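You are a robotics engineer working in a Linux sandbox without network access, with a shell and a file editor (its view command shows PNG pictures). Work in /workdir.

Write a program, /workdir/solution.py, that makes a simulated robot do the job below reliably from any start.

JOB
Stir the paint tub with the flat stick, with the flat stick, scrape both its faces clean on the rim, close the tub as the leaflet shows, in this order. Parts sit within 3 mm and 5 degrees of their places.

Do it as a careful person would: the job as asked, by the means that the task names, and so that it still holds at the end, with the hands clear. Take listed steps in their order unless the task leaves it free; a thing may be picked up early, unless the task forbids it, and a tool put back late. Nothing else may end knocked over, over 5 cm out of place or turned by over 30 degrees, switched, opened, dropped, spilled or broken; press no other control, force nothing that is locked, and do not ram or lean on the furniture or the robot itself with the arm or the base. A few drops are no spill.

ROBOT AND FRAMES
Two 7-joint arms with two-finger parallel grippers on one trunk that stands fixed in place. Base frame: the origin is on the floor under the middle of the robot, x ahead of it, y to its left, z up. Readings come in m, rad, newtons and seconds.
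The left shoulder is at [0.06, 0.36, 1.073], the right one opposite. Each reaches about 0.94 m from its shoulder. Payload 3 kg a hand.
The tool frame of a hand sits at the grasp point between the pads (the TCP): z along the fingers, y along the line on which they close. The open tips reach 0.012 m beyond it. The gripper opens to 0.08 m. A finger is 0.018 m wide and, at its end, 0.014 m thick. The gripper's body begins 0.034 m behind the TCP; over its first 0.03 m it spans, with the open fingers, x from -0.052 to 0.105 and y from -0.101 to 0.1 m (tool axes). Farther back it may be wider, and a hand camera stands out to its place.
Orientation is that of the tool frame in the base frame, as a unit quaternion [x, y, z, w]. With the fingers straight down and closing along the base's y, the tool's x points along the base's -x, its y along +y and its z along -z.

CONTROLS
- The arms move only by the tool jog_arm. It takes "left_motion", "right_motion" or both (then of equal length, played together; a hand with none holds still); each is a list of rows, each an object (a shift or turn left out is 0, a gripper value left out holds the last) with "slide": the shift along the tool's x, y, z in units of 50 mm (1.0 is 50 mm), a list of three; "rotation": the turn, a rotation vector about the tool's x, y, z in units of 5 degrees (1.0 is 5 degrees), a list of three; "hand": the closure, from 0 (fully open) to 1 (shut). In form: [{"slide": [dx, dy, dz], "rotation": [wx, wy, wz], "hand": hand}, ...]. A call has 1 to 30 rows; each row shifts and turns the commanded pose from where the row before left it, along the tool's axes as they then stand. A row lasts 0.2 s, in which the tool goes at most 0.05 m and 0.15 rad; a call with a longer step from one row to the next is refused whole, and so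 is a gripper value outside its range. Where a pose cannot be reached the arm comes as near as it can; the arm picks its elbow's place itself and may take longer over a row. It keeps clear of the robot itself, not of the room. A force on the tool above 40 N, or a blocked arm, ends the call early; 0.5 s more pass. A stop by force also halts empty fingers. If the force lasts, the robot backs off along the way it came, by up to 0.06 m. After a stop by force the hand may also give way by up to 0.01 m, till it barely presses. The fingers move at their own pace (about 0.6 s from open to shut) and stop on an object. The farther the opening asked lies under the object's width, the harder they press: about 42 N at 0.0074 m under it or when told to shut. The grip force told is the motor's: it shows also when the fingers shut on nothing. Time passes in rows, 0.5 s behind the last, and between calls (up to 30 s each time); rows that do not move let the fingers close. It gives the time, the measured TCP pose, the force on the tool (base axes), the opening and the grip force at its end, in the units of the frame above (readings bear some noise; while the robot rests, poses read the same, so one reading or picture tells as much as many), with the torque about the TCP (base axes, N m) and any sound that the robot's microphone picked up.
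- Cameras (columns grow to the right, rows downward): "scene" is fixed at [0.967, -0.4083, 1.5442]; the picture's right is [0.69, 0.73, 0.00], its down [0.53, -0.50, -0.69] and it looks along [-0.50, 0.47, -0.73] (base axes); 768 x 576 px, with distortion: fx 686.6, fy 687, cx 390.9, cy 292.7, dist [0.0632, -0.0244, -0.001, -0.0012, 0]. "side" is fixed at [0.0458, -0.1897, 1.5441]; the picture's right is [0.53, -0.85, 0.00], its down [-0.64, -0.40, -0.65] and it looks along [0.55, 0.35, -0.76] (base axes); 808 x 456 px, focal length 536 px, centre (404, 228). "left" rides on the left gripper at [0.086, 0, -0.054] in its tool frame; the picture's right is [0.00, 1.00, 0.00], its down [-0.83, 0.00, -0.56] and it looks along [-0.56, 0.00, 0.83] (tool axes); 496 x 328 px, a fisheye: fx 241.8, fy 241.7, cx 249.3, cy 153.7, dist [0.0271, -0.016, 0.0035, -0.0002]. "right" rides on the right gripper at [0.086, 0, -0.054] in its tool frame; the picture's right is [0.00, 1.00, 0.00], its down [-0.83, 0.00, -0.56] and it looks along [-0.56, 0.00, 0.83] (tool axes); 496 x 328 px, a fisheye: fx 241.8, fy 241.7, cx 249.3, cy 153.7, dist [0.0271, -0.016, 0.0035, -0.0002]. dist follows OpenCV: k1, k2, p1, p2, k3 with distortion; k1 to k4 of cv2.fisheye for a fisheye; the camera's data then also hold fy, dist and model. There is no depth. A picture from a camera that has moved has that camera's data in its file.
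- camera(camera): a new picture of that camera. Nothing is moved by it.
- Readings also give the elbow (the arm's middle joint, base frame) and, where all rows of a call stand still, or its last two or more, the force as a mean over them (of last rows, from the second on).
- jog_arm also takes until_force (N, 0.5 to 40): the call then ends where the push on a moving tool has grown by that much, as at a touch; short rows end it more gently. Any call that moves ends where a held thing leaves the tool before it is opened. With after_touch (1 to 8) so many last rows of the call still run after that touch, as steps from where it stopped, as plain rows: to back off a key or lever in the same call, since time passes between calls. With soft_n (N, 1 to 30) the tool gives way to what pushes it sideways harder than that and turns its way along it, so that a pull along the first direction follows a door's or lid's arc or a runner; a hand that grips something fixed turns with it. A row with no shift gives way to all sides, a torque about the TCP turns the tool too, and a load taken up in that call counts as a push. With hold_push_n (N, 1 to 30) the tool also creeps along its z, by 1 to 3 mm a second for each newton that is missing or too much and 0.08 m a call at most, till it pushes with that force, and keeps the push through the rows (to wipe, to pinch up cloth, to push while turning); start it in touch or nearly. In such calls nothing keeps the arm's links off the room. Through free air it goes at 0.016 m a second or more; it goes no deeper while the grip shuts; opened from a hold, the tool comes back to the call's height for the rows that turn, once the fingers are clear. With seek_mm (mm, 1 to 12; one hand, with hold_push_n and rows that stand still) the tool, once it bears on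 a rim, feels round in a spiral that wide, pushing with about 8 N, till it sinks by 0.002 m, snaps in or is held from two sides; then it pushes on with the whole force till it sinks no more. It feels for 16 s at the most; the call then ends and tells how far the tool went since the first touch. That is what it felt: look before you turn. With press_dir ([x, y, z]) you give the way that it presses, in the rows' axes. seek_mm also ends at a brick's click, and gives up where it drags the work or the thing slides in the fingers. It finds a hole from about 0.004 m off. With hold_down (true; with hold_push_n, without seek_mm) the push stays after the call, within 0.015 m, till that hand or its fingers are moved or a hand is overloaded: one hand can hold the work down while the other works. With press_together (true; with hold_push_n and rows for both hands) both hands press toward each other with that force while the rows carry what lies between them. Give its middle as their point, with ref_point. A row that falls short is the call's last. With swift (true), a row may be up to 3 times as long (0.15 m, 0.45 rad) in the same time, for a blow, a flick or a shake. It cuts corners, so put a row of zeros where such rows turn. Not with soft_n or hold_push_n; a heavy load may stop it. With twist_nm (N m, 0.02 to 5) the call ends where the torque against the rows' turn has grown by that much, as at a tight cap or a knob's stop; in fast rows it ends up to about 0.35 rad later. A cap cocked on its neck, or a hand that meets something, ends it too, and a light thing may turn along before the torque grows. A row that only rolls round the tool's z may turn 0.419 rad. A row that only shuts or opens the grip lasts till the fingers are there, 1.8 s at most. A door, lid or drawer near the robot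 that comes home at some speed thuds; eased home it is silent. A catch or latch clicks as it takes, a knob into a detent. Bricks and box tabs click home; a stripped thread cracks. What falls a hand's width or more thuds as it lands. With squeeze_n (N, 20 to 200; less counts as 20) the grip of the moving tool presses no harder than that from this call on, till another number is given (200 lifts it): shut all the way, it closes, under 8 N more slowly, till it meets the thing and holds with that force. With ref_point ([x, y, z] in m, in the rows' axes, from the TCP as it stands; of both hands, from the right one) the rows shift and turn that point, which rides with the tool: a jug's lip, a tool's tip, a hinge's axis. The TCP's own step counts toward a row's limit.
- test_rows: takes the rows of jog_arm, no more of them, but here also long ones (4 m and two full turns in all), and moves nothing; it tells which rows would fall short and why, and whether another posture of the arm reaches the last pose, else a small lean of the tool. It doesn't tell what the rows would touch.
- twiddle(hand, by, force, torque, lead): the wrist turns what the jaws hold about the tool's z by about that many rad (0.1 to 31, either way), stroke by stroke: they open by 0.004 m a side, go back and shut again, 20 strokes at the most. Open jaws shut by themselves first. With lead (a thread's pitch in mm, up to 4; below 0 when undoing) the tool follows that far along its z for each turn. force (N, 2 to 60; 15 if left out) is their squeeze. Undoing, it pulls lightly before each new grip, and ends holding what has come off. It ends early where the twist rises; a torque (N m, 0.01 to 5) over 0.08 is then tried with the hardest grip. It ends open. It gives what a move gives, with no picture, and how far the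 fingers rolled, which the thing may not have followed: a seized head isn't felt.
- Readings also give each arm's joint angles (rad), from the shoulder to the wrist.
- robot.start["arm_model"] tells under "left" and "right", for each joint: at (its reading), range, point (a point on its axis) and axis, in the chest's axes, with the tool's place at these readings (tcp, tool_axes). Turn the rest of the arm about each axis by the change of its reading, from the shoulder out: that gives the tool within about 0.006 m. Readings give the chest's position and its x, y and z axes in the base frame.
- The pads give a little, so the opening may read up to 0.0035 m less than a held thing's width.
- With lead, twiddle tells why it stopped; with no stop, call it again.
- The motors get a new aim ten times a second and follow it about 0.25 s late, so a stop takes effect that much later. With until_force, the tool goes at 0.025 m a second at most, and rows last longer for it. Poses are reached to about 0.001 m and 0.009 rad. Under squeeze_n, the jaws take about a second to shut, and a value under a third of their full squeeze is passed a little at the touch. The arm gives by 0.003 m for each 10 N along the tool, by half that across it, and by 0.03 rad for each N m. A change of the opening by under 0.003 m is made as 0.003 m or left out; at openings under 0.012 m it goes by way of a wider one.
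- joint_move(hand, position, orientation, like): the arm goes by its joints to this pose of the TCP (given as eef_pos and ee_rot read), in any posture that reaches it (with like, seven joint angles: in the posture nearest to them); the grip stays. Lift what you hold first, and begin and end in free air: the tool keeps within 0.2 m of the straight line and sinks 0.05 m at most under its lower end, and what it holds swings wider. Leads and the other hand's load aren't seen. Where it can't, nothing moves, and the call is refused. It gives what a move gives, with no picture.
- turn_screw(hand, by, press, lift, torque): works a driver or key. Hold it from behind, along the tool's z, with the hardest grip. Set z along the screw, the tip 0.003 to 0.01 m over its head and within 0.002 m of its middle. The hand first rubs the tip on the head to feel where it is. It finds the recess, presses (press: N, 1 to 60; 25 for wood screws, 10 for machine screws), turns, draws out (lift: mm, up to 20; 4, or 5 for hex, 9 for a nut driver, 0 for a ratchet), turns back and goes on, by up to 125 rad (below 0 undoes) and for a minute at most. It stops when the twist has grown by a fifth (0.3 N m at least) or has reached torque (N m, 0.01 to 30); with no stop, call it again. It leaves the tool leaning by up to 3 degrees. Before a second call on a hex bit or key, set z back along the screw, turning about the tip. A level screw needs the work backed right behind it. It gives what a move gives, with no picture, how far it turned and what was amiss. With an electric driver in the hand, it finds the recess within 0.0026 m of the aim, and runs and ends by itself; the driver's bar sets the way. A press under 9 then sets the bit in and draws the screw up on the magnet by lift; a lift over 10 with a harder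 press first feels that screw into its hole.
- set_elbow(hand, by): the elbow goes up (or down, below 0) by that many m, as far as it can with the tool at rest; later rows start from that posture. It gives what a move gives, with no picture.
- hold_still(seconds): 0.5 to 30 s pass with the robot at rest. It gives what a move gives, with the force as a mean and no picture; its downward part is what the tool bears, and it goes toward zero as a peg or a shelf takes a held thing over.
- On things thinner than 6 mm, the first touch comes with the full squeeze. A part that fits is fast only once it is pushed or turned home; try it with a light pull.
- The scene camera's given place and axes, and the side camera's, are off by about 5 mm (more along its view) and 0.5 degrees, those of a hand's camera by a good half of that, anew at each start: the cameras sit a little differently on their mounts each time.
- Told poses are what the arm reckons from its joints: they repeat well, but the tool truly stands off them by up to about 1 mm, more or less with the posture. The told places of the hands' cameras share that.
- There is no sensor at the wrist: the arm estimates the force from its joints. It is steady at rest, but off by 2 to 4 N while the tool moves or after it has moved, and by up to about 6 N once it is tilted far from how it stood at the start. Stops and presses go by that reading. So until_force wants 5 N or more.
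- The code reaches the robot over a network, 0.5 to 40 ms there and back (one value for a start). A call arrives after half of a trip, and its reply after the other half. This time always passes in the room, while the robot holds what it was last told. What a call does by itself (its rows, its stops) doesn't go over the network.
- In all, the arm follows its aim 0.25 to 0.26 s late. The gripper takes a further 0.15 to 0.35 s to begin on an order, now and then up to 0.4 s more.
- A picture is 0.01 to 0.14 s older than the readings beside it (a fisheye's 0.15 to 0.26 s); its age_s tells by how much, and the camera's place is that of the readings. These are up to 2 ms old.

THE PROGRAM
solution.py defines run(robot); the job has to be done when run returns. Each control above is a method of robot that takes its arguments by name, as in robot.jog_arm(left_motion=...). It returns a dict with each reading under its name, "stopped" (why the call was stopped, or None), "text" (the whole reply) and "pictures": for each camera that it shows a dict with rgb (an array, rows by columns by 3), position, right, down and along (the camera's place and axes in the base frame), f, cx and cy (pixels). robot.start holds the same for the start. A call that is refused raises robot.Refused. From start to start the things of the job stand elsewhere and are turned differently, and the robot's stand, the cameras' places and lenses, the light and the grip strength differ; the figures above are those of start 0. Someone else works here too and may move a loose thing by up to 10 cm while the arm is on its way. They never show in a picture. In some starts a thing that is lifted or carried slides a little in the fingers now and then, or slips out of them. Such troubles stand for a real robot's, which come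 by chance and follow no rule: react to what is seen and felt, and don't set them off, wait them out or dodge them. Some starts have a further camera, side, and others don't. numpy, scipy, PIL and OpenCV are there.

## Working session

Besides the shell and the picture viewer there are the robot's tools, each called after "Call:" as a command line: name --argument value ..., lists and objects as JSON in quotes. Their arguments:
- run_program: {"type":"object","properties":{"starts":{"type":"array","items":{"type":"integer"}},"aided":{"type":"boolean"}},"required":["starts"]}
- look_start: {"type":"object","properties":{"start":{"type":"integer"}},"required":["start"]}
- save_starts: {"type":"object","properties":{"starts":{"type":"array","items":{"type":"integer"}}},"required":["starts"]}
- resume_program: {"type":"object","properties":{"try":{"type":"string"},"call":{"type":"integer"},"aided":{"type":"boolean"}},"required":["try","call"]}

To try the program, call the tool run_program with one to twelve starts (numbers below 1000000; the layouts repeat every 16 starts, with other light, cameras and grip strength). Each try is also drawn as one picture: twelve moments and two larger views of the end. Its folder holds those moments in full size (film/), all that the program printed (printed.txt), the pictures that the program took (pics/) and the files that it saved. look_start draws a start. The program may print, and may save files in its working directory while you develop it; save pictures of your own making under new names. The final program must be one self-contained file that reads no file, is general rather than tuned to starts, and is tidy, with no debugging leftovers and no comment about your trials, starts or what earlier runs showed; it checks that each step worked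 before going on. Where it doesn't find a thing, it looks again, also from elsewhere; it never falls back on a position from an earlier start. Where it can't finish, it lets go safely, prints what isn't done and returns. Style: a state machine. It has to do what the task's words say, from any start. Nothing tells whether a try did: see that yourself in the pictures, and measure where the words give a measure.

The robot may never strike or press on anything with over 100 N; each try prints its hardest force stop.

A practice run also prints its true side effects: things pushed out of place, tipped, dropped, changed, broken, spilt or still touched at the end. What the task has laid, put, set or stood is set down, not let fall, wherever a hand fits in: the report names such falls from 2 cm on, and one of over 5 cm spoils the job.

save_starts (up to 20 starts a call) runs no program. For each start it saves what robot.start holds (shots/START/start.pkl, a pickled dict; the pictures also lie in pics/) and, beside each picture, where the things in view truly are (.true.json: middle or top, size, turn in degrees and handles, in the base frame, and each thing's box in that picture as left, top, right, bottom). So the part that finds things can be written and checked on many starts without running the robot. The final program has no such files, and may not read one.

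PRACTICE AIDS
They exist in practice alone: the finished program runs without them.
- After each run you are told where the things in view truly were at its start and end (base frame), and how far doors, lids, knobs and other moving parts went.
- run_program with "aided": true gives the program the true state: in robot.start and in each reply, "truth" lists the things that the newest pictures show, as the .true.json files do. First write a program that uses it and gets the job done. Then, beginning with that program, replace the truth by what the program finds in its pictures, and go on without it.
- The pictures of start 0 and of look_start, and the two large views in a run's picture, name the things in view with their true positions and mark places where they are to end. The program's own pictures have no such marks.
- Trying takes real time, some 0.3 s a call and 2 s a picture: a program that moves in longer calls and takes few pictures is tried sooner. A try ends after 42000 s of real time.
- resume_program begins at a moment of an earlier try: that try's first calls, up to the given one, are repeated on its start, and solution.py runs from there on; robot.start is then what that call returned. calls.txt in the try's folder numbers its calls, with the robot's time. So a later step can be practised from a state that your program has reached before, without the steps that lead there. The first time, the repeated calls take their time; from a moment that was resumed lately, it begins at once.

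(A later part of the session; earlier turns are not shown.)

```bash
cd /workdir; cat src/40_world.py src/50_hand.py
```

```text
# ---------------------------------------------------------------- the room

SIDE_LIMIT = 0.58


class World:
    """Where things were last seen, how far balls stay from them, and what they hide."""

    def __init__(self):
        self.things = {}
        self.stack = ["tub"]
        self.footholds = []
        self.level = TABLE + LEAFLET_RISE  # Nothing goes lower until the tall things have been found.

    @contextlib.contextmanager
    def supposing(self, name, T):
        """For a while the thing is at T or, with None, nowhere."""
        before = self.things.pop(name, None)
        if T is not None:
            self.things[name] = T
        try:
            yield
        finally:
            self.things.pop(name, None)
            if before is not None:
                self.things[name] = before

    def put(self, name, T):
        """Notes where a thing is; what has been fitted to the tub goes along with it."""
        if name == "tub" and name in self.things:
            shift = (T - self.things[name])[:3, 3]
            self.things.update({part: shifted(self.things[part], shift) for part in self.stack})
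        self.things[name] = T

    def gap_to_things(self, spheres, skip=()):
        gap = SIDE_LIMIT - np.abs(spheres[..., 1])
        for name, T in self.things.items():
            if name not in skip:
                gap = np.minimum(gap, distance_to(name, T, spheres[..., :3]))
        return (gap - spheres[..., 3]).min(-1)

    def gap_to_table(self, spheres):
        return (spheres[..., 2] - spheres[..., 3] - self.level).min(-1)

    def gap(self, spheres, skip=()):
        return np.minimum(self.gap_to_things(spheres, skip), self.gap_to_table(spheres))

    def in_sight(self, view, points, name, margin=0.0015):
        """Whether the view shows these points of the named thing; the glass hides nothing."""
        seen = view.shows(points)
        live = np.nonzero(seen)
        hidden = np.zeros(len(live[0]), bool)
        for other, T in self.things.items():
            if other not in (name, "glass"):
                hidden |= hides(other, T, points[live], view.eye, margin)
        seen[live] = ~hidden
        return seen


# ---------------------------------------------------------------- moving a hand

OPEN = 0.08


class Hand:
    """One arm with its gripper and camera."""

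    def __init__(self, robot, side, world, readings):
        self.robot, self.side, self.world, self.readings = robot, side, world, readings
        self.arm = Arm(robot.start["arm_model"][side], np.array(robot.start["chest position"]))
        self.aim = self.pose
        self.mount = inv(self.pose) @ camera_pose(robot.start["pictures"][side])
        self.camera_error = pose()
        self.other = None
        self.rest = self.arm.solve(frame([0.3, 0.39 * np.sign(self.arm.shoulder[1]), 1.25], -Z, Y)[None],
                                   [[0, -0.95, 0, 2.4, 0, 1.7, 0]])[0][0]
        self.load = None
        self.in_hand = None
        self.grip = 0.0
        self.opening = OPEN
        self.random = np.random.default_rng(0)

    def read(self, name):
        return np.array(self.readings[f"{self.side}_{name}"], float)

    @property
    def pose(self):
        return pose(self.read("eef_pos"), Rotation.from_quat(self.read("ee_rot")).as_matrix())

    @property
    def joints(self):
        return self.read("joint angles")

    @property
    def width(self):
        return float(self.read("width"))

    @property
    def parked(self):
        return apart(self.pose, self.arm.forward(self.rest)[0])[0] < 0.02

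    @property
    def station(self):
        """The posture that the other arm has to reckon with: an empty hand is parked while that one works."""
        return self.joints if self.load else self.rest

    def call(self, control, **arguments):
        reply = getattr(self.robot, control)(**arguments)
        self.readings.update(reply)
        return reply

    # -- clearance

    def body(self, q):
        """Balls of the whole arm in these postures, with what the hand holds."""
        local = [HAND_BALLS, finger_balls(self.opening)]
        if self.load:
            local.append(place_balls(self.in_hand, cover(self.load)))
        return np.concatenate([self.arm.arm_balls(q), place_balls(self.arm.forward(q), np.vstack(local))], 1)

    def gap_to_robot(self, spheres, posture):
        """Distance from the other arm in that posture and from the mast between the two."""
        arm = self.other.arm
        hand = apply(arm.forward(posture)[0], -0.07 * Z[None])[0]
        other = np.vstack([arm.arm_balls(posture)[0], place_balls(arm.forward(posture)[0], HAND_BALLS[-4:]),
                           [*hand, 0.115], [*arm.shoulder, 0.12]])
        d = np.linalg.norm(spheres[..., None, :3] - other[:, :3], axis=-1) - other[:, 3]
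        mast = np.hypot(spheres[..., 0], spheres[..., 1]) - 0.08
        return (np.minimum(d.min(-1), mast) - spheres[..., 3]).min(-1)

    def follow(self, ways, start=None):
        """For each way (a row of poses): the best posture to begin in, and the room (m) that it leaves."""
        seeds = [self.arm.seeds(way[0]) if start is None else [start] for way in ways]
        owner = np.repeat(np.arange(len(ways)), [len(s) for s in seeds])
        q, ok = self.arm.solve(ways[owner, 0], np.vstack(seeds))
        first, room = q, np.where(ok, 1.0, -1.0)
        for k in range(ways.shape[1]):
            live = np.flatnonzero(room > 0)
            if not len(live):
                break
            q = q.copy()
            q[live], ok = self.arm.solve(ways[owner[live], k], q[live], 12)
            links = self.arm.arm_balls(q[live])
            wrist = place_balls(ways[owner[live], k], HAND_BALLS[-4:])
            room[live] = np.minimum.reduce([
                room[live], np.where(ok, 1, -1), 0.1 * self.arm.slack(q[live]), self.world.gap(links) - 0.01,
                self.gap_to_robot(np.concatenate([links, wrist], 1), self.other.station) - 0.03])
        ease = np.minimum(room, 0.035) - 0.004 * np.abs(first[:, 2]) - 0.001 * np.abs(first[:, 6] - self.joints[6])
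        best = [max(np.flatnonzero(owner == i), key=lambda j: ease[j] - (room[j] <= 0)) for i in range(len(ways))]
        return first[best], room[best]

    def rate(self, ways, opening, touching=(), start=None, bias=0.0):
        """A cost for each way, infinite where it cannot be taken, and the posture to begin it in."""
        body = place_balls(ways, HAND_BALLS)
        fingers = place_balls(ways, finger_balls(np.reshape(opening, (-1, 1))))
        gap = np.minimum(self.world.gap_to_things(body), self.world.gap_to_things(fingers, touching)).min(1)
        gap = np.minimum(gap, 2 * self.world.gap_to_table(body).min(1))
        rough = 3 * np.maximum(1 - gap / 0.018, 0) ** 2 + bias
        free = np.flatnonzero((gap > 0.003) & (self.world.gap_to_table(fingers).min(1) > 0))
        free = free[np.argsort(rough[free])[:1200]]
        cost, q = np.full(len(ways), np.inf), np.zeros((len(ways), 7))
        if len(free):
            q[free], room = self.follow(ways[free], start)
            strain = 3 * np.maximum(1 - room / 0.03, 0) ** 2 + 0.02 * np.abs(q[free, 6] - self.joints[6])
            cost[free] = np.where(room > 0.002, rough[free] + strain, np.inf)
        return cost, q

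    # -- moves

    def jog(self, rows, **options):
        return self.call("jog_arm", **{f"{self.side}_motion": rows}, **options)

    def send(self, way, step, turn=0.12, **options):
        """Commands straight moves through these poses. Gives the last reply."""
        poses = divide([self.aim, *way], step, turn)
        for i in range(0, len(poses), 30):
            chunk = [self.aim] + poses[i:i + 30]
            steps = [inv(A) @ B for A, B in zip(chunk, chunk[1:])]
            reply = self.jog([{"slide": (D[:3, 3] / 0.05).tolist(),
                               "rotation": (rotvec(D[:3, :3]) / (5 * DEG)).tolist()} for D in steps], **options)
            if reply["stopped"] or "out of reach" in reply["text"]:
                self.aim = min(divide(chunk, 0.0002, 0.002), key=lambda T: np.dot(apart(T, self.pose), [1, 0.1]))
                if apart(self.aim, self.pose)[0] > 0.003:
                    self.aim = self.pose
                break
            self.aim = chunk[-1]
        return reply

    def glide(self, *way, step=0.025, turn=0.12):
        """Straight moves through free air. Raises Trouble where the arm is stopped or falls short."""
        for _ in range(2):
            reply = self.send(way, step, turn)
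            if reply["stopped"]:
                raise Trouble(f"the {self.side} hand was stopped: {reply['stopped']}")
            distance, turned = apart(self.pose, way[-1])
            if distance < 0.004 and turned < 0.04:
                return
            self.aim, way = self.pose, way[-1:]
        raise Trouble(f"the {self.side} hand fell short by {distance:.3f} m")

    def feel(self, goal, force, step=0.004):
        """A slow straight move that ends at a touch. Tells whether there was one."""
        reply = self.send([goal], step, until_force=force)
        if self.load and not self.holds():
            raise Trouble(f"the {self.load} has left the {self.side} hand")
        return bool(reply["stopped"])

    def holds(self):
        return self.load is not None and self.width > max(self.grip - 0.004, 0.0008)

    def settle(self, goal, within=0.0006):
        """Trims the aim until the hand really stands at the goal."""
        for _ in range(3):
            error = goal[:3, 3] - self.pose[:3, 3]
            if norm(error) < within:
                return
            self.send([shifted(self.aim, 0.7 * error)], 0.01)

    def jaws(self, opening, **options):
        self.opening = opening
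        return self.jog([{"hand": float(1 - opening / OPEN)}], **options)

    def route_room(self, routes):
        """Clearance of routes in joint space (each a row of postures), apart from their very ends."""
        s = np.linspace(0, 1, 13)[:, None]
        legs = routes[:, :-1, None] * (1 - s) + routes[:, 1:, None] * s
        q = legs.reshape(-1, 7)
        spheres = self.body(q)
        gap = np.minimum(self.world.gap(spheres, skip=(self.load,)),
                         self.gap_to_robot(spheres[:, spheres[0, :, 3] > 0.03], self.other.joints) - 0.02)
        tool = self.arm.forward(q)[:, :3, 3]
        gap = np.minimum(gap, np.linalg.norm(tool[:, :2] - self.arm.shoulder[:2], axis=1) - 0.18)
        gap = gap.reshape(len(routes), -1)
        ends = np.minimum(gap[:, :1], gap[:, -1:])
        return (gap - np.clip(ends - 0.004, 0.002, 0.03)).min(1)

    def route_to(self, end):
        """Postures that lead through free air to the posture end, or None."""
        ends = np.array([self.joints, end])
        if self.route_room(ends[None])[0] >= 0:
            return ends
        lifts = np.array([[0.0, 0.04, 0.08, 0.14, 0.2, 0.28]]).T * Z
        raised = [self.arm.solve(np.array([shifted(T, d) for d in lifts]), np.tile(q, (6, 1)))[0]
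                  for T, q in zip(self.arm.forward(ends), ends)]
        for spread in (0.0, 0.1, 0.2, 0.35, 0.5):
            routes = np.array([[ends[0], a, (a + b) / 2, b, end] for a in raised[0] for b in raised[1]])
            routes[:, 2] = np.clip(routes[:, 2] + self.random.normal(0, spread, (len(routes), 7)),
                                   self.arm.low + 0.05, self.arm.high - 0.05)
            routes = routes[self.route_room(routes) >= 0]
            if len(routes):
                route = routes[np.linalg.norm(np.diff(routes, axis=1), axis=2).sum(1).argmin()]
                route = route if spread else np.delete(route, 2, 0)
                return route[np.r_[True, np.abs(np.diff(route, axis=0)).max(1) > 1e-3]]
        return None

    def travel(self, goal, q, route=None):
        """Through free air to the goal, arriving in the posture q."""
        route = self.route_to(q) if route is None else route
        if route is None:
            raise Trouble(f"no clear way for the {self.side} arm")
        for a, b in zip(route, route[1:]):
            n = math.ceil(max(np.abs(b - a)[:6].max() / 0.9, abs(b[6] - a[6]) / 2.5, 0.01))
            for k in range(1, n + 1):
                via = a + (b - a) * k / n
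                T = goal if np.allclose(via, q) else self.arm.forward(via)[0]
                try:
                    reply = self.call("joint_move", hand=self.side, position=T[:3, 3].tolist(),
                                      orientation=Rotation.from_matrix(T[:3, :3]).as_quat().tolist(),
                                      like=via.tolist())
                except self.robot.Refused as refusal:
                    raise Trouble(f"no way for the {self.side} arm: {refusal}") from None
                self.aim = self.pose if reply["stopped"] else T
                if reply["stopped"]:
                    raise Trouble(f"the {self.side} arm was stopped: {reply['stopped']}")

    def go(self, goals, bias=0.0):
        """Through free air to the easiest of the goals. Tells whether any could be reached."""
        self.other.park()
        cost, q = self.rate(goals[:, None], self.opening, bias=bias)
        cost += 0.05 * np.abs(q - self.joints).sum(1)
        for best in np.argsort(cost)[:min(np.isfinite(cost).sum(), 4)]:
            route = self.route_to(q[best])
            if route is not None:
                self.travel(goals[best], q[best], route)
                return True
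        return False

    def park(self):
        if not self.load and not self.parked:
            self.travel(self.arm.forward(self.rest)[0], self.rest)

    def look(self):
        return View(self.robot.camera(camera=self.side)["pictures"][self.side], self)
```

```bash
cd /workdir; cat src/60_fit.py src/62_find.py
```

```text
# ---------------------------------------------------------------- matching outlines to pictures

# How far a pose may be off: the spread of shifts (m) along the axes and of turns (rad) about them.
# The turns go round the pivot, a point in the thing's own frame.
Give = namedtuple("Give", "axes pivot spread")


def size_of(name):
    kind = kind_of(name)
    return max(SLABS[kind][1].max() / 2 if kind in SLABS else 0, PROFILES[kind][:, 1].max() if kind in PROFILES else 0)


def edge_peaks(view, points, tangents, reach):
    """The edges near points of an outline: their offsets across it (px) and their clearness, from 0 to 1."""
    across, along = view.pixel_steps(points, tangents)
    steps = np.arange(-reach - 1, reach + 1.1, 0.5)
    probes = points[:, None] + steps[:, None] * across[:, None]
    colours = sum(view.sample(view.rgb, probes + side * along[:, None]) for side in (-1, 0, 1)) / 3
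    change = np.linalg.norm(colours[:, 2:] - colours[:, :-2], axis=-1)
    before, here, after = change[:, :-2], change[:, 1:-1], change[:, 2:]
    offsets = steps[2:-2] + 0.25 * (before - after) / np.minimum(before - 2 * here + after, -1e-6)
    noise = 6 + 0.03 * colours[:, 2:-2].sum(-1)
    peak = (here >= before) & (here > after)
    return np.where(peak, offsets, 99), peak * here ** 2 / (here ** 2 + noise ** 2), across


def lever(points, across, axes, pivot):
    """How far (px) points move across their outline for each shift along the axes and turn about them."""
    gradient = across / (across ** 2).sum(-1, keepdims=True)
    return np.hstack([gradient @ axes, np.cross(points - pivot, gradient) @ axes])


def moved(T, give, change):
    R = rot(change[..., 3:] @ give.axes.T) @ T[..., :3, :3]
    return pose(T[..., :3, 3] + (T[..., :3, :3] - R) @ give.pivot + change[..., :3] @ give.axes.T, R)


def refine(world, views, poses, gives, cameras=(), reaches=(4, 3, 2)):
    """Moves things (poses and gives by name), and the listed hands' cameras, till outlines lie on the edges seen."""
    poses, names = dict(poses), list(poses)
    spread = np.concatenate([gives[name].spread for name in names] + [[0.003] * 3 + [0.006] * 3] * len(cameras))
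    total = np.zeros(len(spread))
    for reach in reaches:
        rows = []
        for view, (k, name) in itertools.product(views, enumerate(names)):
            T, give = poses[name], gives[name]
            spacing = max(2.5 * norm(T[:3, 3] - view.eye) / view.focal[0], size_of(name) / 16)
            points, tangents, seen = (a[0] for a in outline(name, T[None], view.eye, spacing))
            seen &= world.in_sight(view, points, name)
            if seen.any():
                offsets, clearness, across = edge_peaks(view, points[seen], tangents[seen], reach)
                J = np.zeros((len(offsets), len(spread)))
                J[:, 6 * k:6 * k + 6] = lever(points[seen], across, give.axes, apply(T, give.pivot[None]))
                if view.hand in cameras:
                    c = 6 * (len(names) + cameras.index(view.hand))
                    J[:, c:c + 6] = -lever(points[seen], across, view.pose[:3, :3], view.eye)
                rows.append((J * spread, offsets, clearness))
        if not rows:
            break
        J, offsets, clearness = (np.vstack(parts) for parts in zip(*rows))
        change, each = np.zeros(len(spread)), np.arange(len(J))
        for width in reach * np.array([0.7, 0.7, 0.5, 0.5, 0.35, 0.35]):
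            merit = clearness ** 2 * np.exp(-0.5 * ((offsets - (J @ change)[:, None]) / width) ** 2)
            best = merit.argmax(1)
            weighted = J.T * merit[each, best]
            change = np.linalg.solve(weighted @ J + np.eye(len(spread)), weighted @ offsets[each, best] - total)
        total += change
        changes = (change * spread).reshape(-1, 6)
        for name, step in zip(names, changes):
            poses[name] = moved(poses[name], gives[name], step)
        for hand, step in zip(cameras, changes[len(names):]):
            hand.camera_error = hand.camera_error @ pose(step[:3], rot(step[3:]))
    return poses


def match(world, views, name, poses, blur=0.0):
    """For each pose of a thing: how well (up to 1) the views show edges along its outline, give or take blur (m)."""
    merit, shown = np.zeros(len(poses)), np.zeros(len(poses))
    for view in views:
        pixels = max(blur * view.focal[0] / norm(middle_of(name, poses).mean(0) - view.eye), 1)
        points, tangents, own = outline(name, poses, view.eye, size_of(name) / (3 if len(poses) > 20 else 8))
        seen = own & world.in_sight(view, points, name)
        if seen.any():
            image = cv2.GaussianBlur(view.tone, (0, 0), 0.7 * pixels)
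            across, along = (((view.sample(image, points[seen] + 1.2 * pixels * step)
                               - view.sample(image, points[seen] - 1.2 * pixels * step)) ** 2).sum(-1)
                             for step in view.pixel_steps(points[seen], tangents[seen]))
            value = np.zeros(seen.shape)
            value[seen] = (across - along) / (across + along + 0.012)
            merit += value.sum(1) / own.sum(1)
            shown += seen.sum(1) / own.sum(1)
    return merit / (shown + 0.1 * len(views))


def fit(world, views, name, guesses, give, blurs=(0.003, 0.002), leaders=3):
    """The pose near one of the guesses that suits the views best, and how well it does."""
    random, poses = np.random.default_rng(0), np.array(guesses)
    for blur in blurs:
        scores = np.concatenate([match(world, views, name, some, blur) for some in np.array_split(poses, 1 + len(poses) // 600)])
        poses = poses[np.argsort(-scores)[:leaders]]
        tries = moved(poses[:, None], give, random.normal(0, blur / blurs[0], (len(poses), 160 // len(poses), 6)) * give.spread)
        tries[:, 0] = poses
        scores = match(world, views, name, tries.reshape(-1, 4, 4), blur).reshape(tries.shape[:2])
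        poses = tries[np.arange(len(poses)), scores.argmax(1)]
    poses = np.array([refine(world, views, {name: T}, {name: give})[name] for T in poses])
    scores = match(world, views, name, poses)
    return poses[scores.argmax()], scores.max()


# ---------------------------------------------------------------- searching the table

CELL = 0.003
TABLE_TOP = np.stack(np.meshgrid(np.arange(0.2, 0.99, CELL), np.arange(-0.28, 0.36, CELL), TABLE, indexing="ij"), -1)[:, :, 0]
RING_COLOURS = {"purple ring": (-0.19, 0.43, 0.4), "green ring": (-0.36, -0.44, -0.21), "yellow ring": (0.2, 0.22, -0.68)}

# How a thing stands out: the height at which to look, the radii between which it lies and those between which
# its surroundings lie (mm), and the step in colour from them to it.
MARKS = {
    "tub": (41, (0, 40), (75, 90), (-0.13, 0.8, 0.67)),
    "stick": (175, (0, 6), (22, 32), (0.07, 0.2, -0.31)),
    "lid": (9, (25, 48), (60, 70), (0.5, 0.03, -0.05)),
    **{name: (9, (18, 24), (31, 38), step) for name, step in RING_COLOURS.items()},
    "spout": (22, (0, 12), (36, 45), (-0.92, 0.04, 0.0)),
    "cap": (9, (0, 5), (18, 26), (0.2, 0.92, -0.08)),
    "sieve": (28, (0, 6), (10, 15), (-0.5, 0.02, 0.0)),
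}


def band_means(colours, seen, radii, sectors):
    """For each sector of the band between two radii round each cell: the mean colour, or nan if too little is seen."""
    n = math.ceil(radii[1] / CELL)
    x, y = np.mgrid[-n:n + 1, -n:n + 1] * CELL
    band = (np.hypot(x, y) >= radii[0]) & (np.hypot(x, y) <= radii[1])
    means = []
    for k in range(sectors):
        kernel = (band & (np.arctan2(x, y) * sectors // (2 * math.pi) % sectors == k)).astype(np.float32)
        count = cv2.filter2D(seen, -1, kernel)[..., None]
        means.append(cv2.filter2D(colours * seen[..., None], -1, kernel) / np.where(count > 0.4 * kernel.sum(), count, np.nan))
    return np.array(means)


def likely_spots(world, views, name):
    """Points at which most views show the thing's colour against its surroundings on every side."""
    height, own, around, step = MARKS[name]
    points, likeness = TABLE_TOP + mm(height) * Z, []
    for view in views:
        seen, colours = world.in_sight(view, points, name).astype(np.float32), view.sample(view.colour, points)
        contrast = band_means(colours, seen, mm(own), 1) - band_means(colours, seen, mm(around), 4)
        along = contrast @ step / np.dot(step, step)
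        aside = np.linalg.norm(contrast - along[..., None] * step, axis=-1) / norm(step)
        likeness.append(np.sort(np.clip(along - 0.7 * aside, 0, 1), 0)[:2].mean(0))
    mean = ndimage.gaussian_filter(np.nansum(likeness, 0) / (np.isfinite(likeness).sum(0) + 1), 0.7)
    mean[world.gap_to_things(np.pad(TABLE_TOP, ((0, 0), (0, 0), (0, 1)))[:, :, None], skip=(name,)) < 0.002] = 0
    peaks = (mean == ndimage.maximum_filter(mean, 9)) & (mean > max(0.6 * mean.max(), 0.15))
    return points[peaks][np.argsort(-mean[peaks])[:5]]


def grid_round(point, reach, step):
    offsets = np.arange(-reach, reach + step / 2, step)
    return point + np.array([[x, y, 0] for x in offsets for y in offsets])


def guesses_for(world, name, spot):
    """Groups of poses in which a thing may stand or lie, with its colour showing at the spot."""
    turns = np.arange(0, 360, 15) * DEG
    if name == "leaflet":
        yield [pose([x, y, TABLE], rot(Z * yaw * DEG)) for x in np.arange(0.36, 0.8, 0.02)
               for y in np.arange(0.14, 0.44, 0.012) for yaw in range(-24, 25, 4)]
    elif name in VESSELS and name in world.things:
        yield [pose(point, rot(Z * yaw * DEG)) for point in grid_round(world.things[name][:3, 3], 0.12, 0.008)
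               for yaw in ((-30, 0, 30) if name == "tub" else (0,))]
    elif name == "glass" and "stick" in world.things:
        yield pose(grid_round(np.r_[apply(world.things["stick"], 0.04 * Z[None])[0, :2], TABLE], 0.016, 0.004))
    elif name == "glass":
        return
    elif name == "tub":
        yield [pose([*spot[:2], TABLE + TUB_FLOOR], rot(Z * yaw * DEG)) for yaw in range(-45, 45, 5)]
    elif name == "stick":
        axes = [Z + math.tan(lean * DEG) * heading(yaw) for yaw in turns for lean in (13, 19)]
        yield [frame(spot - (spot[2] - TABLE - GLASS_FLOOR) * axis, axis, axis - Z) for axis in axes]
    else:
        for tilt, height in RESTS[kind_of(name)]:
            for yaw in turns if math.sin(tilt) > 0.1 else [0]:
                P = pose(height * Z, rot(Z * yaw) @ rot(Y * tilt))
                yield [shifted(P, np.r_[(point - middle_of(name, P))[:2], TABLE]) for point in grid_round(spot, 0.006, 0.003)]


def resting(name, shift=0.003, turn=0.15):
    """How far the pose of a thing that rests on the table or in the glass may be off."""
    if name == "leaflet":
        return Give(np.eye(3), 0 * Z, np.array([2 * shift, 2 * shift, 0, 0, 0, turn / 8]))
    if name == "stick":
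        return Give(np.eye(3), 0.15 * Z, np.array([shift, shift, shift / 4, turn / 5, turn / 5, turn]))
    return Give(np.eye(3), bulk_of(name), np.array([shift, shift, 0, 0, 0, turn / 4 if name == "tub" else turn]))


def search(world, views, name, spots=None):
    """The pose in which the views show a thing best (at one of the spots, if given), and how well."""
    marked = name in MARKS and name not in world.stack or name == "tub" and name not in world.things
    if spots is None:
        spots = likely_spots(world, views, name) if marked else [None]
    groups = [np.array(group) for spot in spots for group in guesses_for(world, name, spot)]
    if not groups:
        return None, 0.0
    if not marked:
        return fit(world, views, name, groups[0], resting(name), (0.007, 0.004, 0.003), 8)
    if kind_of(name) not in RESTS:
        return fit(world, views, name, np.concatenate(groups), resting(name), leaders=8)
    groups = np.array(groups)
    scores = np.concatenate([match(world, views, name, some.reshape(-1, 4, 4), 0.002)
                             for some in np.array_split(groups, len(spots))])
    best = groups[np.arange(len(groups)), scores.reshape(len(groups), -1).argmax(1)]
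    return fit(world, views, name, best, resting(name, 0.002), (0.002,), 8)


def ring_in_leaflet(world, views):
    """The name of the ring whose colour the leaflet's drawings show."""
    plane, corners, _ = SLABS["leaflet"]
    sheet = np.array([[x, y, 0] for x in np.linspace(*corners[:2, 0], 140) for y in np.linspace(*corners[1:3, 1], 100)])
    points, tints = apply(world.things["leaflet"] @ plane, sheet), [np.zeros((1, 2))]
    for view in views:
        tint = view.sample(view.colour, points)[world.in_sight(view, points, "leaflet", 0.006), 1:]
        if len(tint) > 500:
            tints.append(tint - np.median(tint, 0))
    tints = np.vstack(tints)
    return max(RING_COLOURS, key=lambda name: (
        (unit(tints) @ unit(RING_COLOURS[name][1:]) > 0.96) & (np.linalg.norm(tints, axis=1) > 0.35)).sum())


def hollowness(view, P):
    """How much darker than its rim the middle of the cap's foot looks, if the cap lies at P."""
    circle = heading(np.arange(0, 360, 15) * DEG)
    rim, middle = (view.sample(view.colour, apply(P, np.vstack([r * circle for r in radii])))[:, 0]
                   for radii in ([0.0068], [0.0015, 0.003]))
    return float(np.median(rim) - np.percentile(middle, 30))


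def open_end_first(views, P):
    """Of the two poses of the cap that look like P in outline, the one whose foot is the hollow end."""
    ends = [P, P @ pose(2 * bulk_of("cap"), rot(Y * math.pi))]
    votes = [sum(hollowness(view, end) - 0.3 for view in views if unit(view.eye - end[:3, 3]) @ end[:3, 2] < -0.35)
             for end in ends]
    return ends[np.argmax(votes)]


def pale_share(world, view):
    """The share of the paint's surface that pale spots cover. Glare, being a long band, does not count."""
    middle = world.things["tub"][:3, 3] + PAINT_LEVEL * Z
    points = grid_round(middle, 0.045, 0.001).reshape(91, 91, 3)
    pale = -view.sample(view.colour, points)[..., 1]
    lines = [np.ones((31, 1)), np.ones((1, 31)), np.eye(23), np.eye(23)[::-1]]
    spots = pale - np.max([ndimage.grey_opening(pale, footprint=line) for line in lines], 0) > 0.35
    seen = (np.linalg.norm(points - middle, axis=-1) < 0.034) & world.in_sight(view, points, "tub", 0.003)
    return spots[seen].sum() / (seen.sum() + 100)


def wet_share(view, S):
    """The share of the stick's lower part, on the face that the view shows, that is much bluer than its bare wood."""
    def blueness(low, high):
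        points = apply(S, np.array([[x, 0, z] for x in np.linspace(-0.006, 0.006, 5) for z in np.arange(low, high, 0.002)]))
        return view.sample(view.colour, points)[:, 2]

    return float(np.mean(blueness(0.008, 0.078) > np.median(blueness(0.12, 0.15)) + 0.46))
```

```bash
cd /workdir; cat src/65_sight.py src/70_plan.py
```

```text
# ---------------------------------------------------------------- looking

AROUND = np.arange(0, 360, 15) * DEG
FOUND = 0.35  # The least match of a thing that is really there.
TALL = ("tub", "leaflet", "stick", "glass")
SMALL = ("lid", *RING_COLOURS, "spout", "cap", "sieve")

# Where the cameras stand to see the whole table, and where they aim: (x, x) for both hands and (y, y) for each.
STATION_X = ((0.38, 0.43), (0.56, 0.58), (0.74, 0.77))
STATION_Y = {"left": (0.13, 0.1), "right": (-0.12, -0.02)}
STATION_HEIGHT = 1.18
ELSEWHERE = ((-0.07, -0.08), (0.06, 0.08))


def floating(axes, pivot, shifts, turns):
    return Give(axes, pivot * Z, np.r_[mm(shifts), np.multiply(turns, DEG)])


class Sight:
    """Takes pictures with the hands' cameras and keeps the world up to date."""

    def __init__(self, world, hands):
        self.world, self.hands = world, hands

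    # -- taking pictures

    @staticmethod
    def observe(hand, target, eyes, bias=0.0, rolls=(150, 180, 210)):
        """A list with a picture of the target from the easiest of the eyes; empty if none can be reached."""
        cameras = np.array([[frame(eye, target - eye, -Z + 0.01 * X) @ spin(Z * roll * DEG) for roll in rolls]
                            for eye in eyes])
        bias = np.broadcast_to(bias(cameras) if callable(bias) else np.reshape(bias, (-1, 1)), cameras.shape[:2])
        return [hand.look()] if hand.go(cameras.reshape(-1, 4, 4) @ inv(hand.mount), bias.ravel()) else []

    def overview(self, hand, shift=(0, 0)):
        y, aim_y = np.add(STATION_Y[hand.side], shift[1])
        return [view for x, aim_x in np.add(STATION_X, shift[0])
                for view in self.observe(hand, np.array([aim_x, aim_y, TABLE]), [np.array([x, y, STATION_HEIGHT])],
                                         lambda cameras: cameras[..., 1, 0] ** 2, range(0, 360, 30))]

    def circle(self, hand, target, out, up, count, bias=0.0):
        """Pictures of the target from several sides."""
        views = []
        for _ in range(count):
            sides = [np.arccos(np.clip(heading(AROUND) @ unit((view.eye - target) * (X + Y)), -1, 1)) for view in views]
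            crowding = sum(4 * np.exp(-(side / 1.2) ** 2) for side in sides)
            views += self.observe(hand, target, target + out * heading(AROUND) + up * Z, bias + crowding)
        return views

    def close_views(self, target, out, up, bias=0.0):
        """Two pictures of the target by the nearer hand or, failing that, the other."""
        for hand in sorted(self.hands, key=lambda hand: norm(hand.arm.shoulder - target + 0.03 * Y)):
            views = self.circle(hand, target, out, up, 2, bias)
            if len(views) == 2:
                return views
        raise Trouble("no camera can come near enough")

    # -- things on the table

    def settle_on(self, views, name, T, give, reaches=(5, 3, 2)):
        """The pose near T that suits the views, and how well."""
        T = refine(self.world, views, {name: T}, {name: give}, reaches=reaches)[name]
        return T, match(self.world, views, name, T[None])[0]

    def locate(self, names, views):
        """Searches the views for things, and looks again from elsewhere for those that they do not show."""
        for shift in (*ELSEWHERE, None):
            lost = []
            for name in names:
                T, score = search(self.world, views, name)
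                if score >= FOUND:
                    self.world.put(name, T)
                else:
                    lost.append(name)
            names = lost
            if not lost or shift is None:
                return lost
            views += [view for hand in self.hands for view in self.overview(hand, shift)]

    def adjust(self, views, names, shift, reaches):
        """Fits these things and the way the cameras sit on their mounts together."""
        poses = {name: self.world.things[name] for name in names}
        self.world.things.update(refine(self.world, views, poses, {name: resting(name, shift) for name in names},
                                        self.hands, reaches))

    def survey(self):
        """Finds everything for the first time. Gives the name of the ring that the leaflet asks for."""
        self.world.things.clear()
        views = [view for hand in self.hands for view in self.overview(hand)]
        if self.locate(["tub"], views):
            raise Trouble("the tub is nowhere to be seen")
        self.adjust(views, ["tub"], 0.01, (7, 5, 3))
        if self.locate(TALL[1:], views):
            raise Trouble("the leaflet, the stick or its glass is nowhere to be seen")
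        self.world.level = TABLE
        for hand in self.hands[::-1]:
            views += self.circle(hand, self.world.things["tub"][:3, 3] + 0.03 * Z, 0.16, 0.23, 3)
        self.adjust(views, ["tub"], 0.01, (8, 6, 4, 3, 2))
        for name in TALL[1:]:
            self.world.things[name] = fit(self.world, views, name, [self.world.things[name]], resting(name, 0.004))[0]
        self.locate(SMALL, views)
        self.adjust(views, list(self.world.things), 0.003, (3, 2, 2))
        self.world.footholds = [T[:2, 3] for T in self.world.things.values()]
        return ring_in_leaflet(self.world, views)

    def review(self):
        """Checks that things are still where they were, and searches for those that are not. Gives the lost ones."""
        world, views = self.world, []
        doubtful = [name for name in TALL + SMALL if name not in world.stack[1:]]
        for hand in sorted(self.hands, key=lambda hand: hand.parked):
            views += self.overview(hand)
            doubtful = [name for name in doubtful if name not in world.things
                        or match(world, views, name, world.things[name][None], 0.002)[0] < FOUND]
            if not doubtful:
                return []
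        last_seen = {name: world.things.pop(name) for name in doubtful if name in world.things and name not in VESSELS}
        lost = self.locate(doubtful, views)
        world.things.update({name: T for name, T in last_seen.items() if name in lost})
        return lost

    def inspect_stick(self):
        """Takes a close look at the stick where it stands."""
        S = self.world.things["stick"]
        views = self.close_views(apply(S, 0.12 * Z[None])[0], 0.17, 0.15, 12 * (np.abs(heading(AROUND) @ S[:3, 1]) - 0.7) ** 2)
        S, score = fit(self.world, views, "stick", [S], resting("stick"))
        if score < FOUND:
            raise Trouble("the stick is not where it was")
        self.world.things["stick"] = S

    def inspect_part(self, name):
        """Takes a close look at a part where it lies: on the table or, badly fitted, on the tub."""
        world = self.world
        if name not in world.things:
            raise Trouble(f"the {name} is nowhere to be seen")
        P = world.things[name]
        views = self.close_views(middle_of(name, P), 0.1, 0.12, 4 * (name == "cap") * (heading(AROUND) @ P[:3, 1]) ** 2)
        if P[2, 3] > TABLE + TUB_HEIGHT / 2:
            P, score = fit(world, views, name, [P], floating(np.eye(3), 0, (3, 3, 3), (6, 6, 0)))
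        else:
            P, score = search(world, views, name, [middle_of(name, P)])
        if score < FOUND:
            del world.things[name]
            raise Trouble(f"the {name} is not where it was")
        world.things[name] = open_end_first(views, P) if name == "cap" else P

    def find_again(self, hand, name, shift=0.001, turn=0.04):
        """Looks once more at a thing that the hand is about to touch."""
        P, score = self.settle_on([hand.look()], name, self.world.things[name], resting(name, shift, turn))
        if score < 0.7 * FOUND:
            raise Trouble(f"the {name} is not where it was")
        self.world.put(name, P)

    def find_vessel(self, hand, name):
        """Finds the tub or the empty glass while this hand holds something."""
        T, views = self.world.things[name], [hand.look()]
        with self.world.supposing(hand.load, hand.pose @ hand.in_hand):
            views += self.circle(hand.other, middle_of(name, T), 0.22, 0.24, 2)
            hand.other.park()
        T, score = fit(self.world, views, name, [T], resting(name))
        if score < FOUND:
            T, score = search(self.world, views, name)
        if score < 0.7 * FOUND:
            raise Trouble(f"the {name} is nowhere to be seen")
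        self.world.put(name, T)

    # -- the stick at work

    def watch_stick(self, hand, faces=(1, -1)):
        """A list with a picture of one of these faces of the held stick, taken by the other hand if it can."""
        S = hand.pose @ hand.in_hand
        target = apply(S, 0.07 * Z[None])[0]
        facing = np.max([face * heading(AROUND) @ S[:3, 1] for face in faces], 0)
        eyes = target + 0.27 * heading(AROUND[facing > 0.4]) + 0.11 * Z
        with self.world.supposing("stick", S):
            views = self.observe(hand.other, target, eyes, 3 * (1 - facing[facing > 0.4]))
            hand.other.park()
        if views:
            tool, along = hand.pose, hand.in_hand[:3, 2]
            guesses = [tool @ spin(Y * turn * DEG) @ shifted(hand.in_hand, -slide * along)
                       for turn in range(-12, 13, 2) for slide in np.arange(-0.009, 0.031, 0.003)]
            S, score = fit(self.world, views, "stick", guesses, floating(tool[:3, :3], 0.18, (1.5, 0, 1.5), (0, 1, 0)))
            if score >= FOUND:
                hand.in_hand = inv(tool) @ S
                return views
        return []

    def paint_streaky(self, hand):
        with self.world.supposing("stick", hand.pose @ hand.in_hand):
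            return pale_share(self.world, hand.look()) > 0.02

    # -- the parts at work

    def check_part(self, hand):
        """Checks that the part sits in the hand as before, or finds how it has slid. Gives the picture."""
        if not hand.holds():
            raise Trouble(f"the {hand.load} has left the {hand.side} hand")
        name, view, tool = hand.load, hand.look(), hand.pose
        score = match(self.world, [view], name, (tool @ hand.in_hand)[None])[0]
        guesses = [tool @ pose(mm([x, 0, z]), rot(Y * turn * DEG)) @ hand.in_hand
                   for x in range(-9, 10, 3) for z in range(-6, 13, 3) for turn in range(-24, 25, 6)]
        give = floating(tool[:3, :3], inv(hand.in_hand)[2, 3], (1.5, 0.7, 1.5), (1, 3, 1))
        slid, better = fit(self.world, [view], name, guesses, give, (0.0015, 0.0008))
        if better > max(score + 0.15, FOUND):
            hand.in_hand = inv(tool) @ slid
        return view

    def find_seat(self, hand, support):
        """Finds the support in one picture with the part that is to go onto it. Tells whether it was seen."""
        view = self.check_part(hand)
        with self.world.supposing(hand.load, hand.pose @ hand.in_hand):
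            T, score = self.settle_on([view], support, self.world.things[support], resting(support, 0.001, 0.02))
        if score >= 0.7 * FOUND:
            self.world.put(support, T)
        return score >= 0.7 * FOUND

    def sits(self, hand, name, seat):
        """Whether a part that has been let go sits at its seat. A doubt is settled from two more sides."""
        views = [hand.look()]
        for _ in range(2):
            P, score = self.settle_on(views, name, seat, floating(np.eye(3), 0, (1.5, 1.5, 1.5), (2, 2, 0)), (7, 5, 3, 2))
            if score >= FOUND and norm(P[:3, 3] - seat[:3, 3]) < 0.003 and angle(P[:3, 2], Z) < 5 * DEG:
                self.world.things[name] = pose([*P[:2, 3], seat[2, 3]])
                return True
            if len(views) == 1:
                views += self.close_views(middle_of(name, seat), 0.12, 0.12)
        return False
# ---------------------------------------------------------------- choosing grasps and ways

Part = namedtuple("Part", "grip width support seat entry clicks skew")
# grip: height of the grasp over the part's foot; width: across it; support: what it goes onto; seat: height of the foot over the tub's
# floor once fitted; entry: how far over the seat the part can first touch; skew: how far the jaws may stand
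# askew to fetch it, lying, out of a tight spot. In the order of the leaflet.
PARTS = {
    "lid": Part(0.027, 0.035, "tub", 0.072, 0.009, True, 0.0),
    "ring": Part(0.0132, 0.048, "lid", 0.0825, 0.031, False, 0.0),
    "sieve": Part(0.034, 0.03, "lid", 0.091, 0.023, False, 20 * DEG),
    "spout": Part(0.0135, 0.041, "lid", 0.101, 0.013, True, 31 * DEG),
    "cap": Part(0.0145, 0.017, "spout", 0.137, 0.016, True, 90 * DEG),
}
JAW_ROOM = 0.014
BACK = pose([0, 0, -0.05])
LIFT = 0.07 * Z
STICK_GRIP, STICK_LAST_GRIP, STICK_OPENING = 0.172, 0.196, 0.036
STIR_RADIUS, STIR_CLEARANCE = 0.026, 0.01
SCRAPE_LEAN, SCRAPE_RADIUS, LONG_STROKE, SHORT_STROKE = 42 * DEG, 0.049, 0.09, 0.052
SWINGS = np.arange(-240, 241, 20) * DEG

Take = namedtuple("Take", "cost hand grasp opening posture")


def part_of(name):
    return PARTS[kind_of(name)]


def square_grasp(name, lean):
    """The tool, in the part's frame, when it holds the part by its sides at this lean from its axis."""
    return frame(part_of(name).grip * Z, -Z, Y) @ spin(np.multiply.outer(lean, Y))


def rate_grasps(hand, name, places, G, opening, bias):
    """A Take for each pair of a place of the part and a tool pose, which is raised till the fingers clear the table."""
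    opening = np.broadcast_to(opening, len(G))
    rise = np.maximum(0.0015 - hand.world.gap_to_table(place_balls(G, finger_balls(opening))), 0)
    up = Z - G[:, :3, 1] * G[:, 2:3, 1]
    G = shifted(G, up * (rise / np.maximum(up[:, 2], 0.1))[:, None])
    local = inv(places) @ G
    palm = place_balls(local, HAND_BALLS)
    fits = (distance_to(name, pose(), palm[..., :3]) - palm[..., 3]).min(1) > 0.004
    sound = np.flatnonzero(fits & (rise < 0.009) & (G[:, 2, 2] < -0.5) & (np.abs(G[:, 2, 1]) < 0.45))
    bias = bias + 4 * np.abs(G[:, 2, 1])
    cost, q = np.full(len(G), np.inf), np.zeros((len(G), 7))
    if len(sound):
        ways = np.stack([G @ BACK, G, shifted(G, LIFT)], 1)[sound]
        touching = hand.world.stack if places[..., 2, 3].min() > TABLE + TUB_HEIGHT / 2 else ()
        cost[sound], q[sound] = hand.rate(ways, opening[sound], touching, bias=bias[sound])
    return [Take(c, hand, *rest) for c, *rest in zip(cost, local, opening, q)]


def cheapest(takes):
    return min((take for take in takes if take and np.isfinite(take.cost)), key=lambda take: take.cost, default=None)


def turned(P, step):
    """The pose P turned all round the vertical through its origin."""
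    return np.array([pose(P[:3, 3], rot(Z * a * DEG) @ P[:3, :3]) for a in range(0, 360, step)])


def seat_of(world, name):
    part = part_of(name)
    return pose([*world.things[part.support][:2, 3], world.things["tub"][2, 3] + part.seat])


def plan_placing(hand, name, places, in_hand, touching=()):
    """For each place: the cost and the posture for bringing the held part there and leaving it."""
    T = places @ inv(in_hand)
    ways = np.stack([shifted(T, LIFT), shifted(T, 0.002 * Z), T @ BACK], 1)
    return hand.rate(ways, part_of(name).width + JAW_ROOM, touching)


def plan_fitting(hand, name, in_hand):
    """Cost, pose of the part and posture for bringing the held part to its seat."""
    places = turned(seat_of(hand.world, name), 15)
    cost, q = plan_placing(hand, name, places, in_hand, hand.world.stack)
    best = cost.argmin()
    return cost[best], places[best], q[best]


def plan_direct(hands, name, places):
    """For each place of the part: the best grasp from which it can be fitted, or None."""
    tilt = angle(places[0][:3, 2], Z)
    leans = [a for a in np.arange(-90, 91, 10) * DEG if abs(abs(a) - tilt) < 61 * DEG]
    options = [[] for _ in places]
    for hand in hands:
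        after = {a: plan_fitting(hand, name, inv(square_grasp(name, a)))[0] + 0.8 * a ** 2 for a in leans}
        grid = [(i, a, turn) for i in range(len(places)) for a in leans if np.isfinite(after[a])
                for turn in np.arange(0, 360, 15) * DEG]
        if grid:
            index, lean, turn = map(np.array, zip(*grid))
            G = places[index] @ spin(np.outer(turn, Z)) @ square_grasp(name, lean)
            bias = np.array([after[a] for a in lean])
            for i, take in zip(index, rate_grasps(hand, name, places[index], G, part_of(name).width + JAW_ROOM, bias)):
                options[i].append(take)
    return [cheapest(found) for found in options]


def loose_takes(hands, name, P):
    """Grasps, square or askew, that are good enough to carry the part to another place on the table."""
    part = part_of(name)
    yaw, roll, lean, along = (a.ravel() for a in np.meshgrid(
        np.arange(0, 360, 10) * DEG, np.arange(-24, 25, 8) * DEG, np.arange(-50, 51, 10) * DEG, [-0.004, 0, 0.004]))
    R = (rot(np.outer(yaw + yaw_of(P), Z)) @ frame(0 * Z, -Z, Y)[:3, :3]
         @ rot(np.outer(roll, X)) @ rot(np.outer(lean, Y)))
    skew = np.arcsin(np.minimum(np.abs(R[:, :, 1] @ P[:3, 2]), 1))
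    keep = skew <= part.skew + 1e-3
    G = pose(P[:3, 3] + np.outer(part.grip + along, P[:3, 2]), R)[keep]
    opening = part.width + JAW_ROOM + 0.006 * np.sin(skew[keep]) + 0.004 * np.sin(2 * skew[keep])
    bias = 1.5 * np.sin(2 * skew[keep]) + 0.4 * lean[keep] ** 2 + 40 * np.abs(along[keep])
    takes = [take for hand in hands for take in rate_grasps(hand, name, P, G, opening, bias)]
    return sorted((take for take in takes if np.isfinite(take.cost)), key=lambda take: take.cost)


def free_spots(world):
    """Roomy places on the table; whatever lies between two things that stood on it is on it too."""
    spots = np.unique(np.round([a + s * (b - a) for a, b in itertools.combinations(world.footholds, 2)
                                for s in np.linspace(0, 1, 7)], 2), axis=0)
    room = np.minimum(world.gap_to_things(np.array([[[x, y, TABLE + 0.03, 0.0]] for x, y in spots])), 0.1)
    chosen = []
    for k in np.argsort(0.25 * np.maximum(spots[:, 0] - 0.6, 0) - room):
        if room[k] > 0.04 and len(chosen) < 6 and all(norm(spots[k] - spot) > 0.07 for spot in chosen):
            chosen.append(spots[k])
    return chosen


def handy_places(world, hands, name, P):
    """Places on the table from which the part, now lying as at P, can be taken and fitted; with their costs."""
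    tilt, height = RESTS[kind_of(name)][0] if P[2, 2] < 0.9 else (0.0, 0.0)
    places = [Q for x, y in free_spots(world) for Q in turned(pose([x, y, TABLE + height], rot(Y * tilt)), 30)]
    takes = plan_direct(hands, name, np.array(places)) if places else []
    return sorted([(take.cost, Q) for take, Q in zip(takes, places) if take], key=lambda item: item[0])[:30]


def plan_laying(hand, name, in_hand, handy):
    """Cost, pose of the part and posture for laying the held part down at one of the handy places."""
    if not handy:
        return np.inf, None, None
    after, places = map(np.array, zip(*handy))
    cost, q = plan_placing(hand, name, places, in_hand)
    best = (cost + after).argmin()
    return cost[best] + after[best], places[best], q[best]


def plan_take(world, hands, name, P):
    """The best grasp of a part, and handy places for it if it has to be laid down and taken anew."""
    direct = plan_direct(hands, name, P[None])[0]
    if direct and direct.cost < 3:
        return direct, None
    handy, staged = handy_places(world, hands, name, P), None
    for take in loose_takes(hands, name, P)[:60]:
        if staged is None or take.cost + 2 < staged.cost:
            laying = plan_laying(take.hand, name, inv(take.grasp), handy)[0]
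            staged = cheapest([staged, take._replace(cost=take.cost + laying + 1.5)])
    best = cheapest([direct, staged])
    if best is None:
        raise Trouble(f"no hand can take the {name} where it lies")
    return best, (handy if best is staged else None)


def upright(point, yaw):
    return pose(point, rot(Z * yaw))


def out_of_vessel(world, S):
    """Poses of the stick from where it leans at S up the middle of its vessel and clear of the rim."""
    vessel = min(VESSELS, key=lambda name: norm((world.things[name] - S)[:2, 3]))
    floor = world.things[vessel][:3, 3]
    raised = upright([*floor[:2], S[2, 3] + 0.02], yaw_of(S))
    return [S, shifted(between(S, raised, 0.15), 0.002 * Z), raised, upright([*floor[:2], TABLE + 0.118], yaw_of(S))]


def over_tub(world, yaw, height=0.112):
    return upright(world.things["tub"][:3, 3] + height * Z, yaw)


def swing(A, B, yaws):
    """Upright poses from A to B while the stick turns from the first yaw to the second."""
    return [upright(A[:3, 3] + s * (B[:3, 3] - A[:3, 3]), yaws[0] + s * (yaws[1] - yaws[0]))
            for s in np.linspace(0, 1, 6)[1:]]


def stir_circle(world, yaw, count):
    middle = over_tub(world, yaw, STIR_CLEARANCE)
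    return [shifted(middle, STIR_RADIUS * heading(2 * math.pi * k / count)) for k in range(count)]


def stroke(world, yaw, face, length):
    """Poses of the stick for one scrape: into the tub, near the rim, against it, drawn up past its tip, and away."""
    R = rot(Z * yaw) @ rot(-X * face * SCRAPE_LEAN)
    outward = face * heading(yaw + math.pi / 2)
    rim = world.things["tub"][:3, 3] + TUB_HEIGHT * Z

    def on_rim(radius, above_tip):
        return pose(rim + radius * outward - above_tip * R[:, 2], R)

    return [on_rim(0.012, 0.01), on_rim(SCRAPE_RADIUS - 0.011, length), on_rim(SCRAPE_RADIUS, length),
            on_rim(SCRAPE_RADIUS, -0.006), shifted(on_rim(0.02, -0.006), 0.015 * Z)]


def stick_work(world, face):
    """The chief poses, for each yaw of the stick, of stirring (face 0) or of scraping a face (1, -1)."""
    return lambda yaw: [over_tub(world, yaw),
                        *(stroke(world, yaw, face, LONG_STROKE)[1:4] if face else stir_circle(world, yaw, 4))]


def plan_swing(hand, in_hand, lead, posture, work, turns=SWINGS):
    """The cost of the easiest of these turns of the stick between the poses in lead and the work, and its yaw then."""
    start = yaw_of(lead[-1])
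    ways = np.array([[*lead, *swing(lead[-1], work(yaw)[0], (start, yaw)), *work(yaw)[1:]] for yaw in start + turns])
    cost = hand.rate(ways @ inv(in_hand), 0.002, start=posture)[0] + 0.1 * np.abs(turns)
    return cost.min(), start + turns[cost.argmin()]


def plan_stick(world, hands, S):
    """The best grasp of the stick's top by its faces, with all the work that follows in mind."""
    lead, best = out_of_vessel(world, S), None
    for lean in np.array([0, 15, 30, 45, 60]) * DEG:
        local = np.array([frame(STICK_GRIP * Z, -Z, side * Y) @ spin(Y * way) for side in (1, -1)
                          for way in {lean, -lean}])
        ways = np.array([[S @ g @ BACK, *(np.array(lead) @ g)] for g in local])
        for hand in hands:
            for cost, q, g in zip(*hand.rate(ways, STICK_OPENING), local):
                for face in (1, -1, 0):
                    if np.isfinite(cost):
                        cost += plan_swing(hand, inv(g), lead, q, stick_work(world, face))[0] / 2
                best = cheapest([best, Take(cost + 0.8 * lean ** 2, hand, g, STICK_OPENING, q)])
        if best and best.cost < 0.6 + 0.8 * (lean + 15 * DEG) ** 2:
            break
    if best is None:
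        raise Trouble("no hand can work the stick from where it stands")
    return best
```

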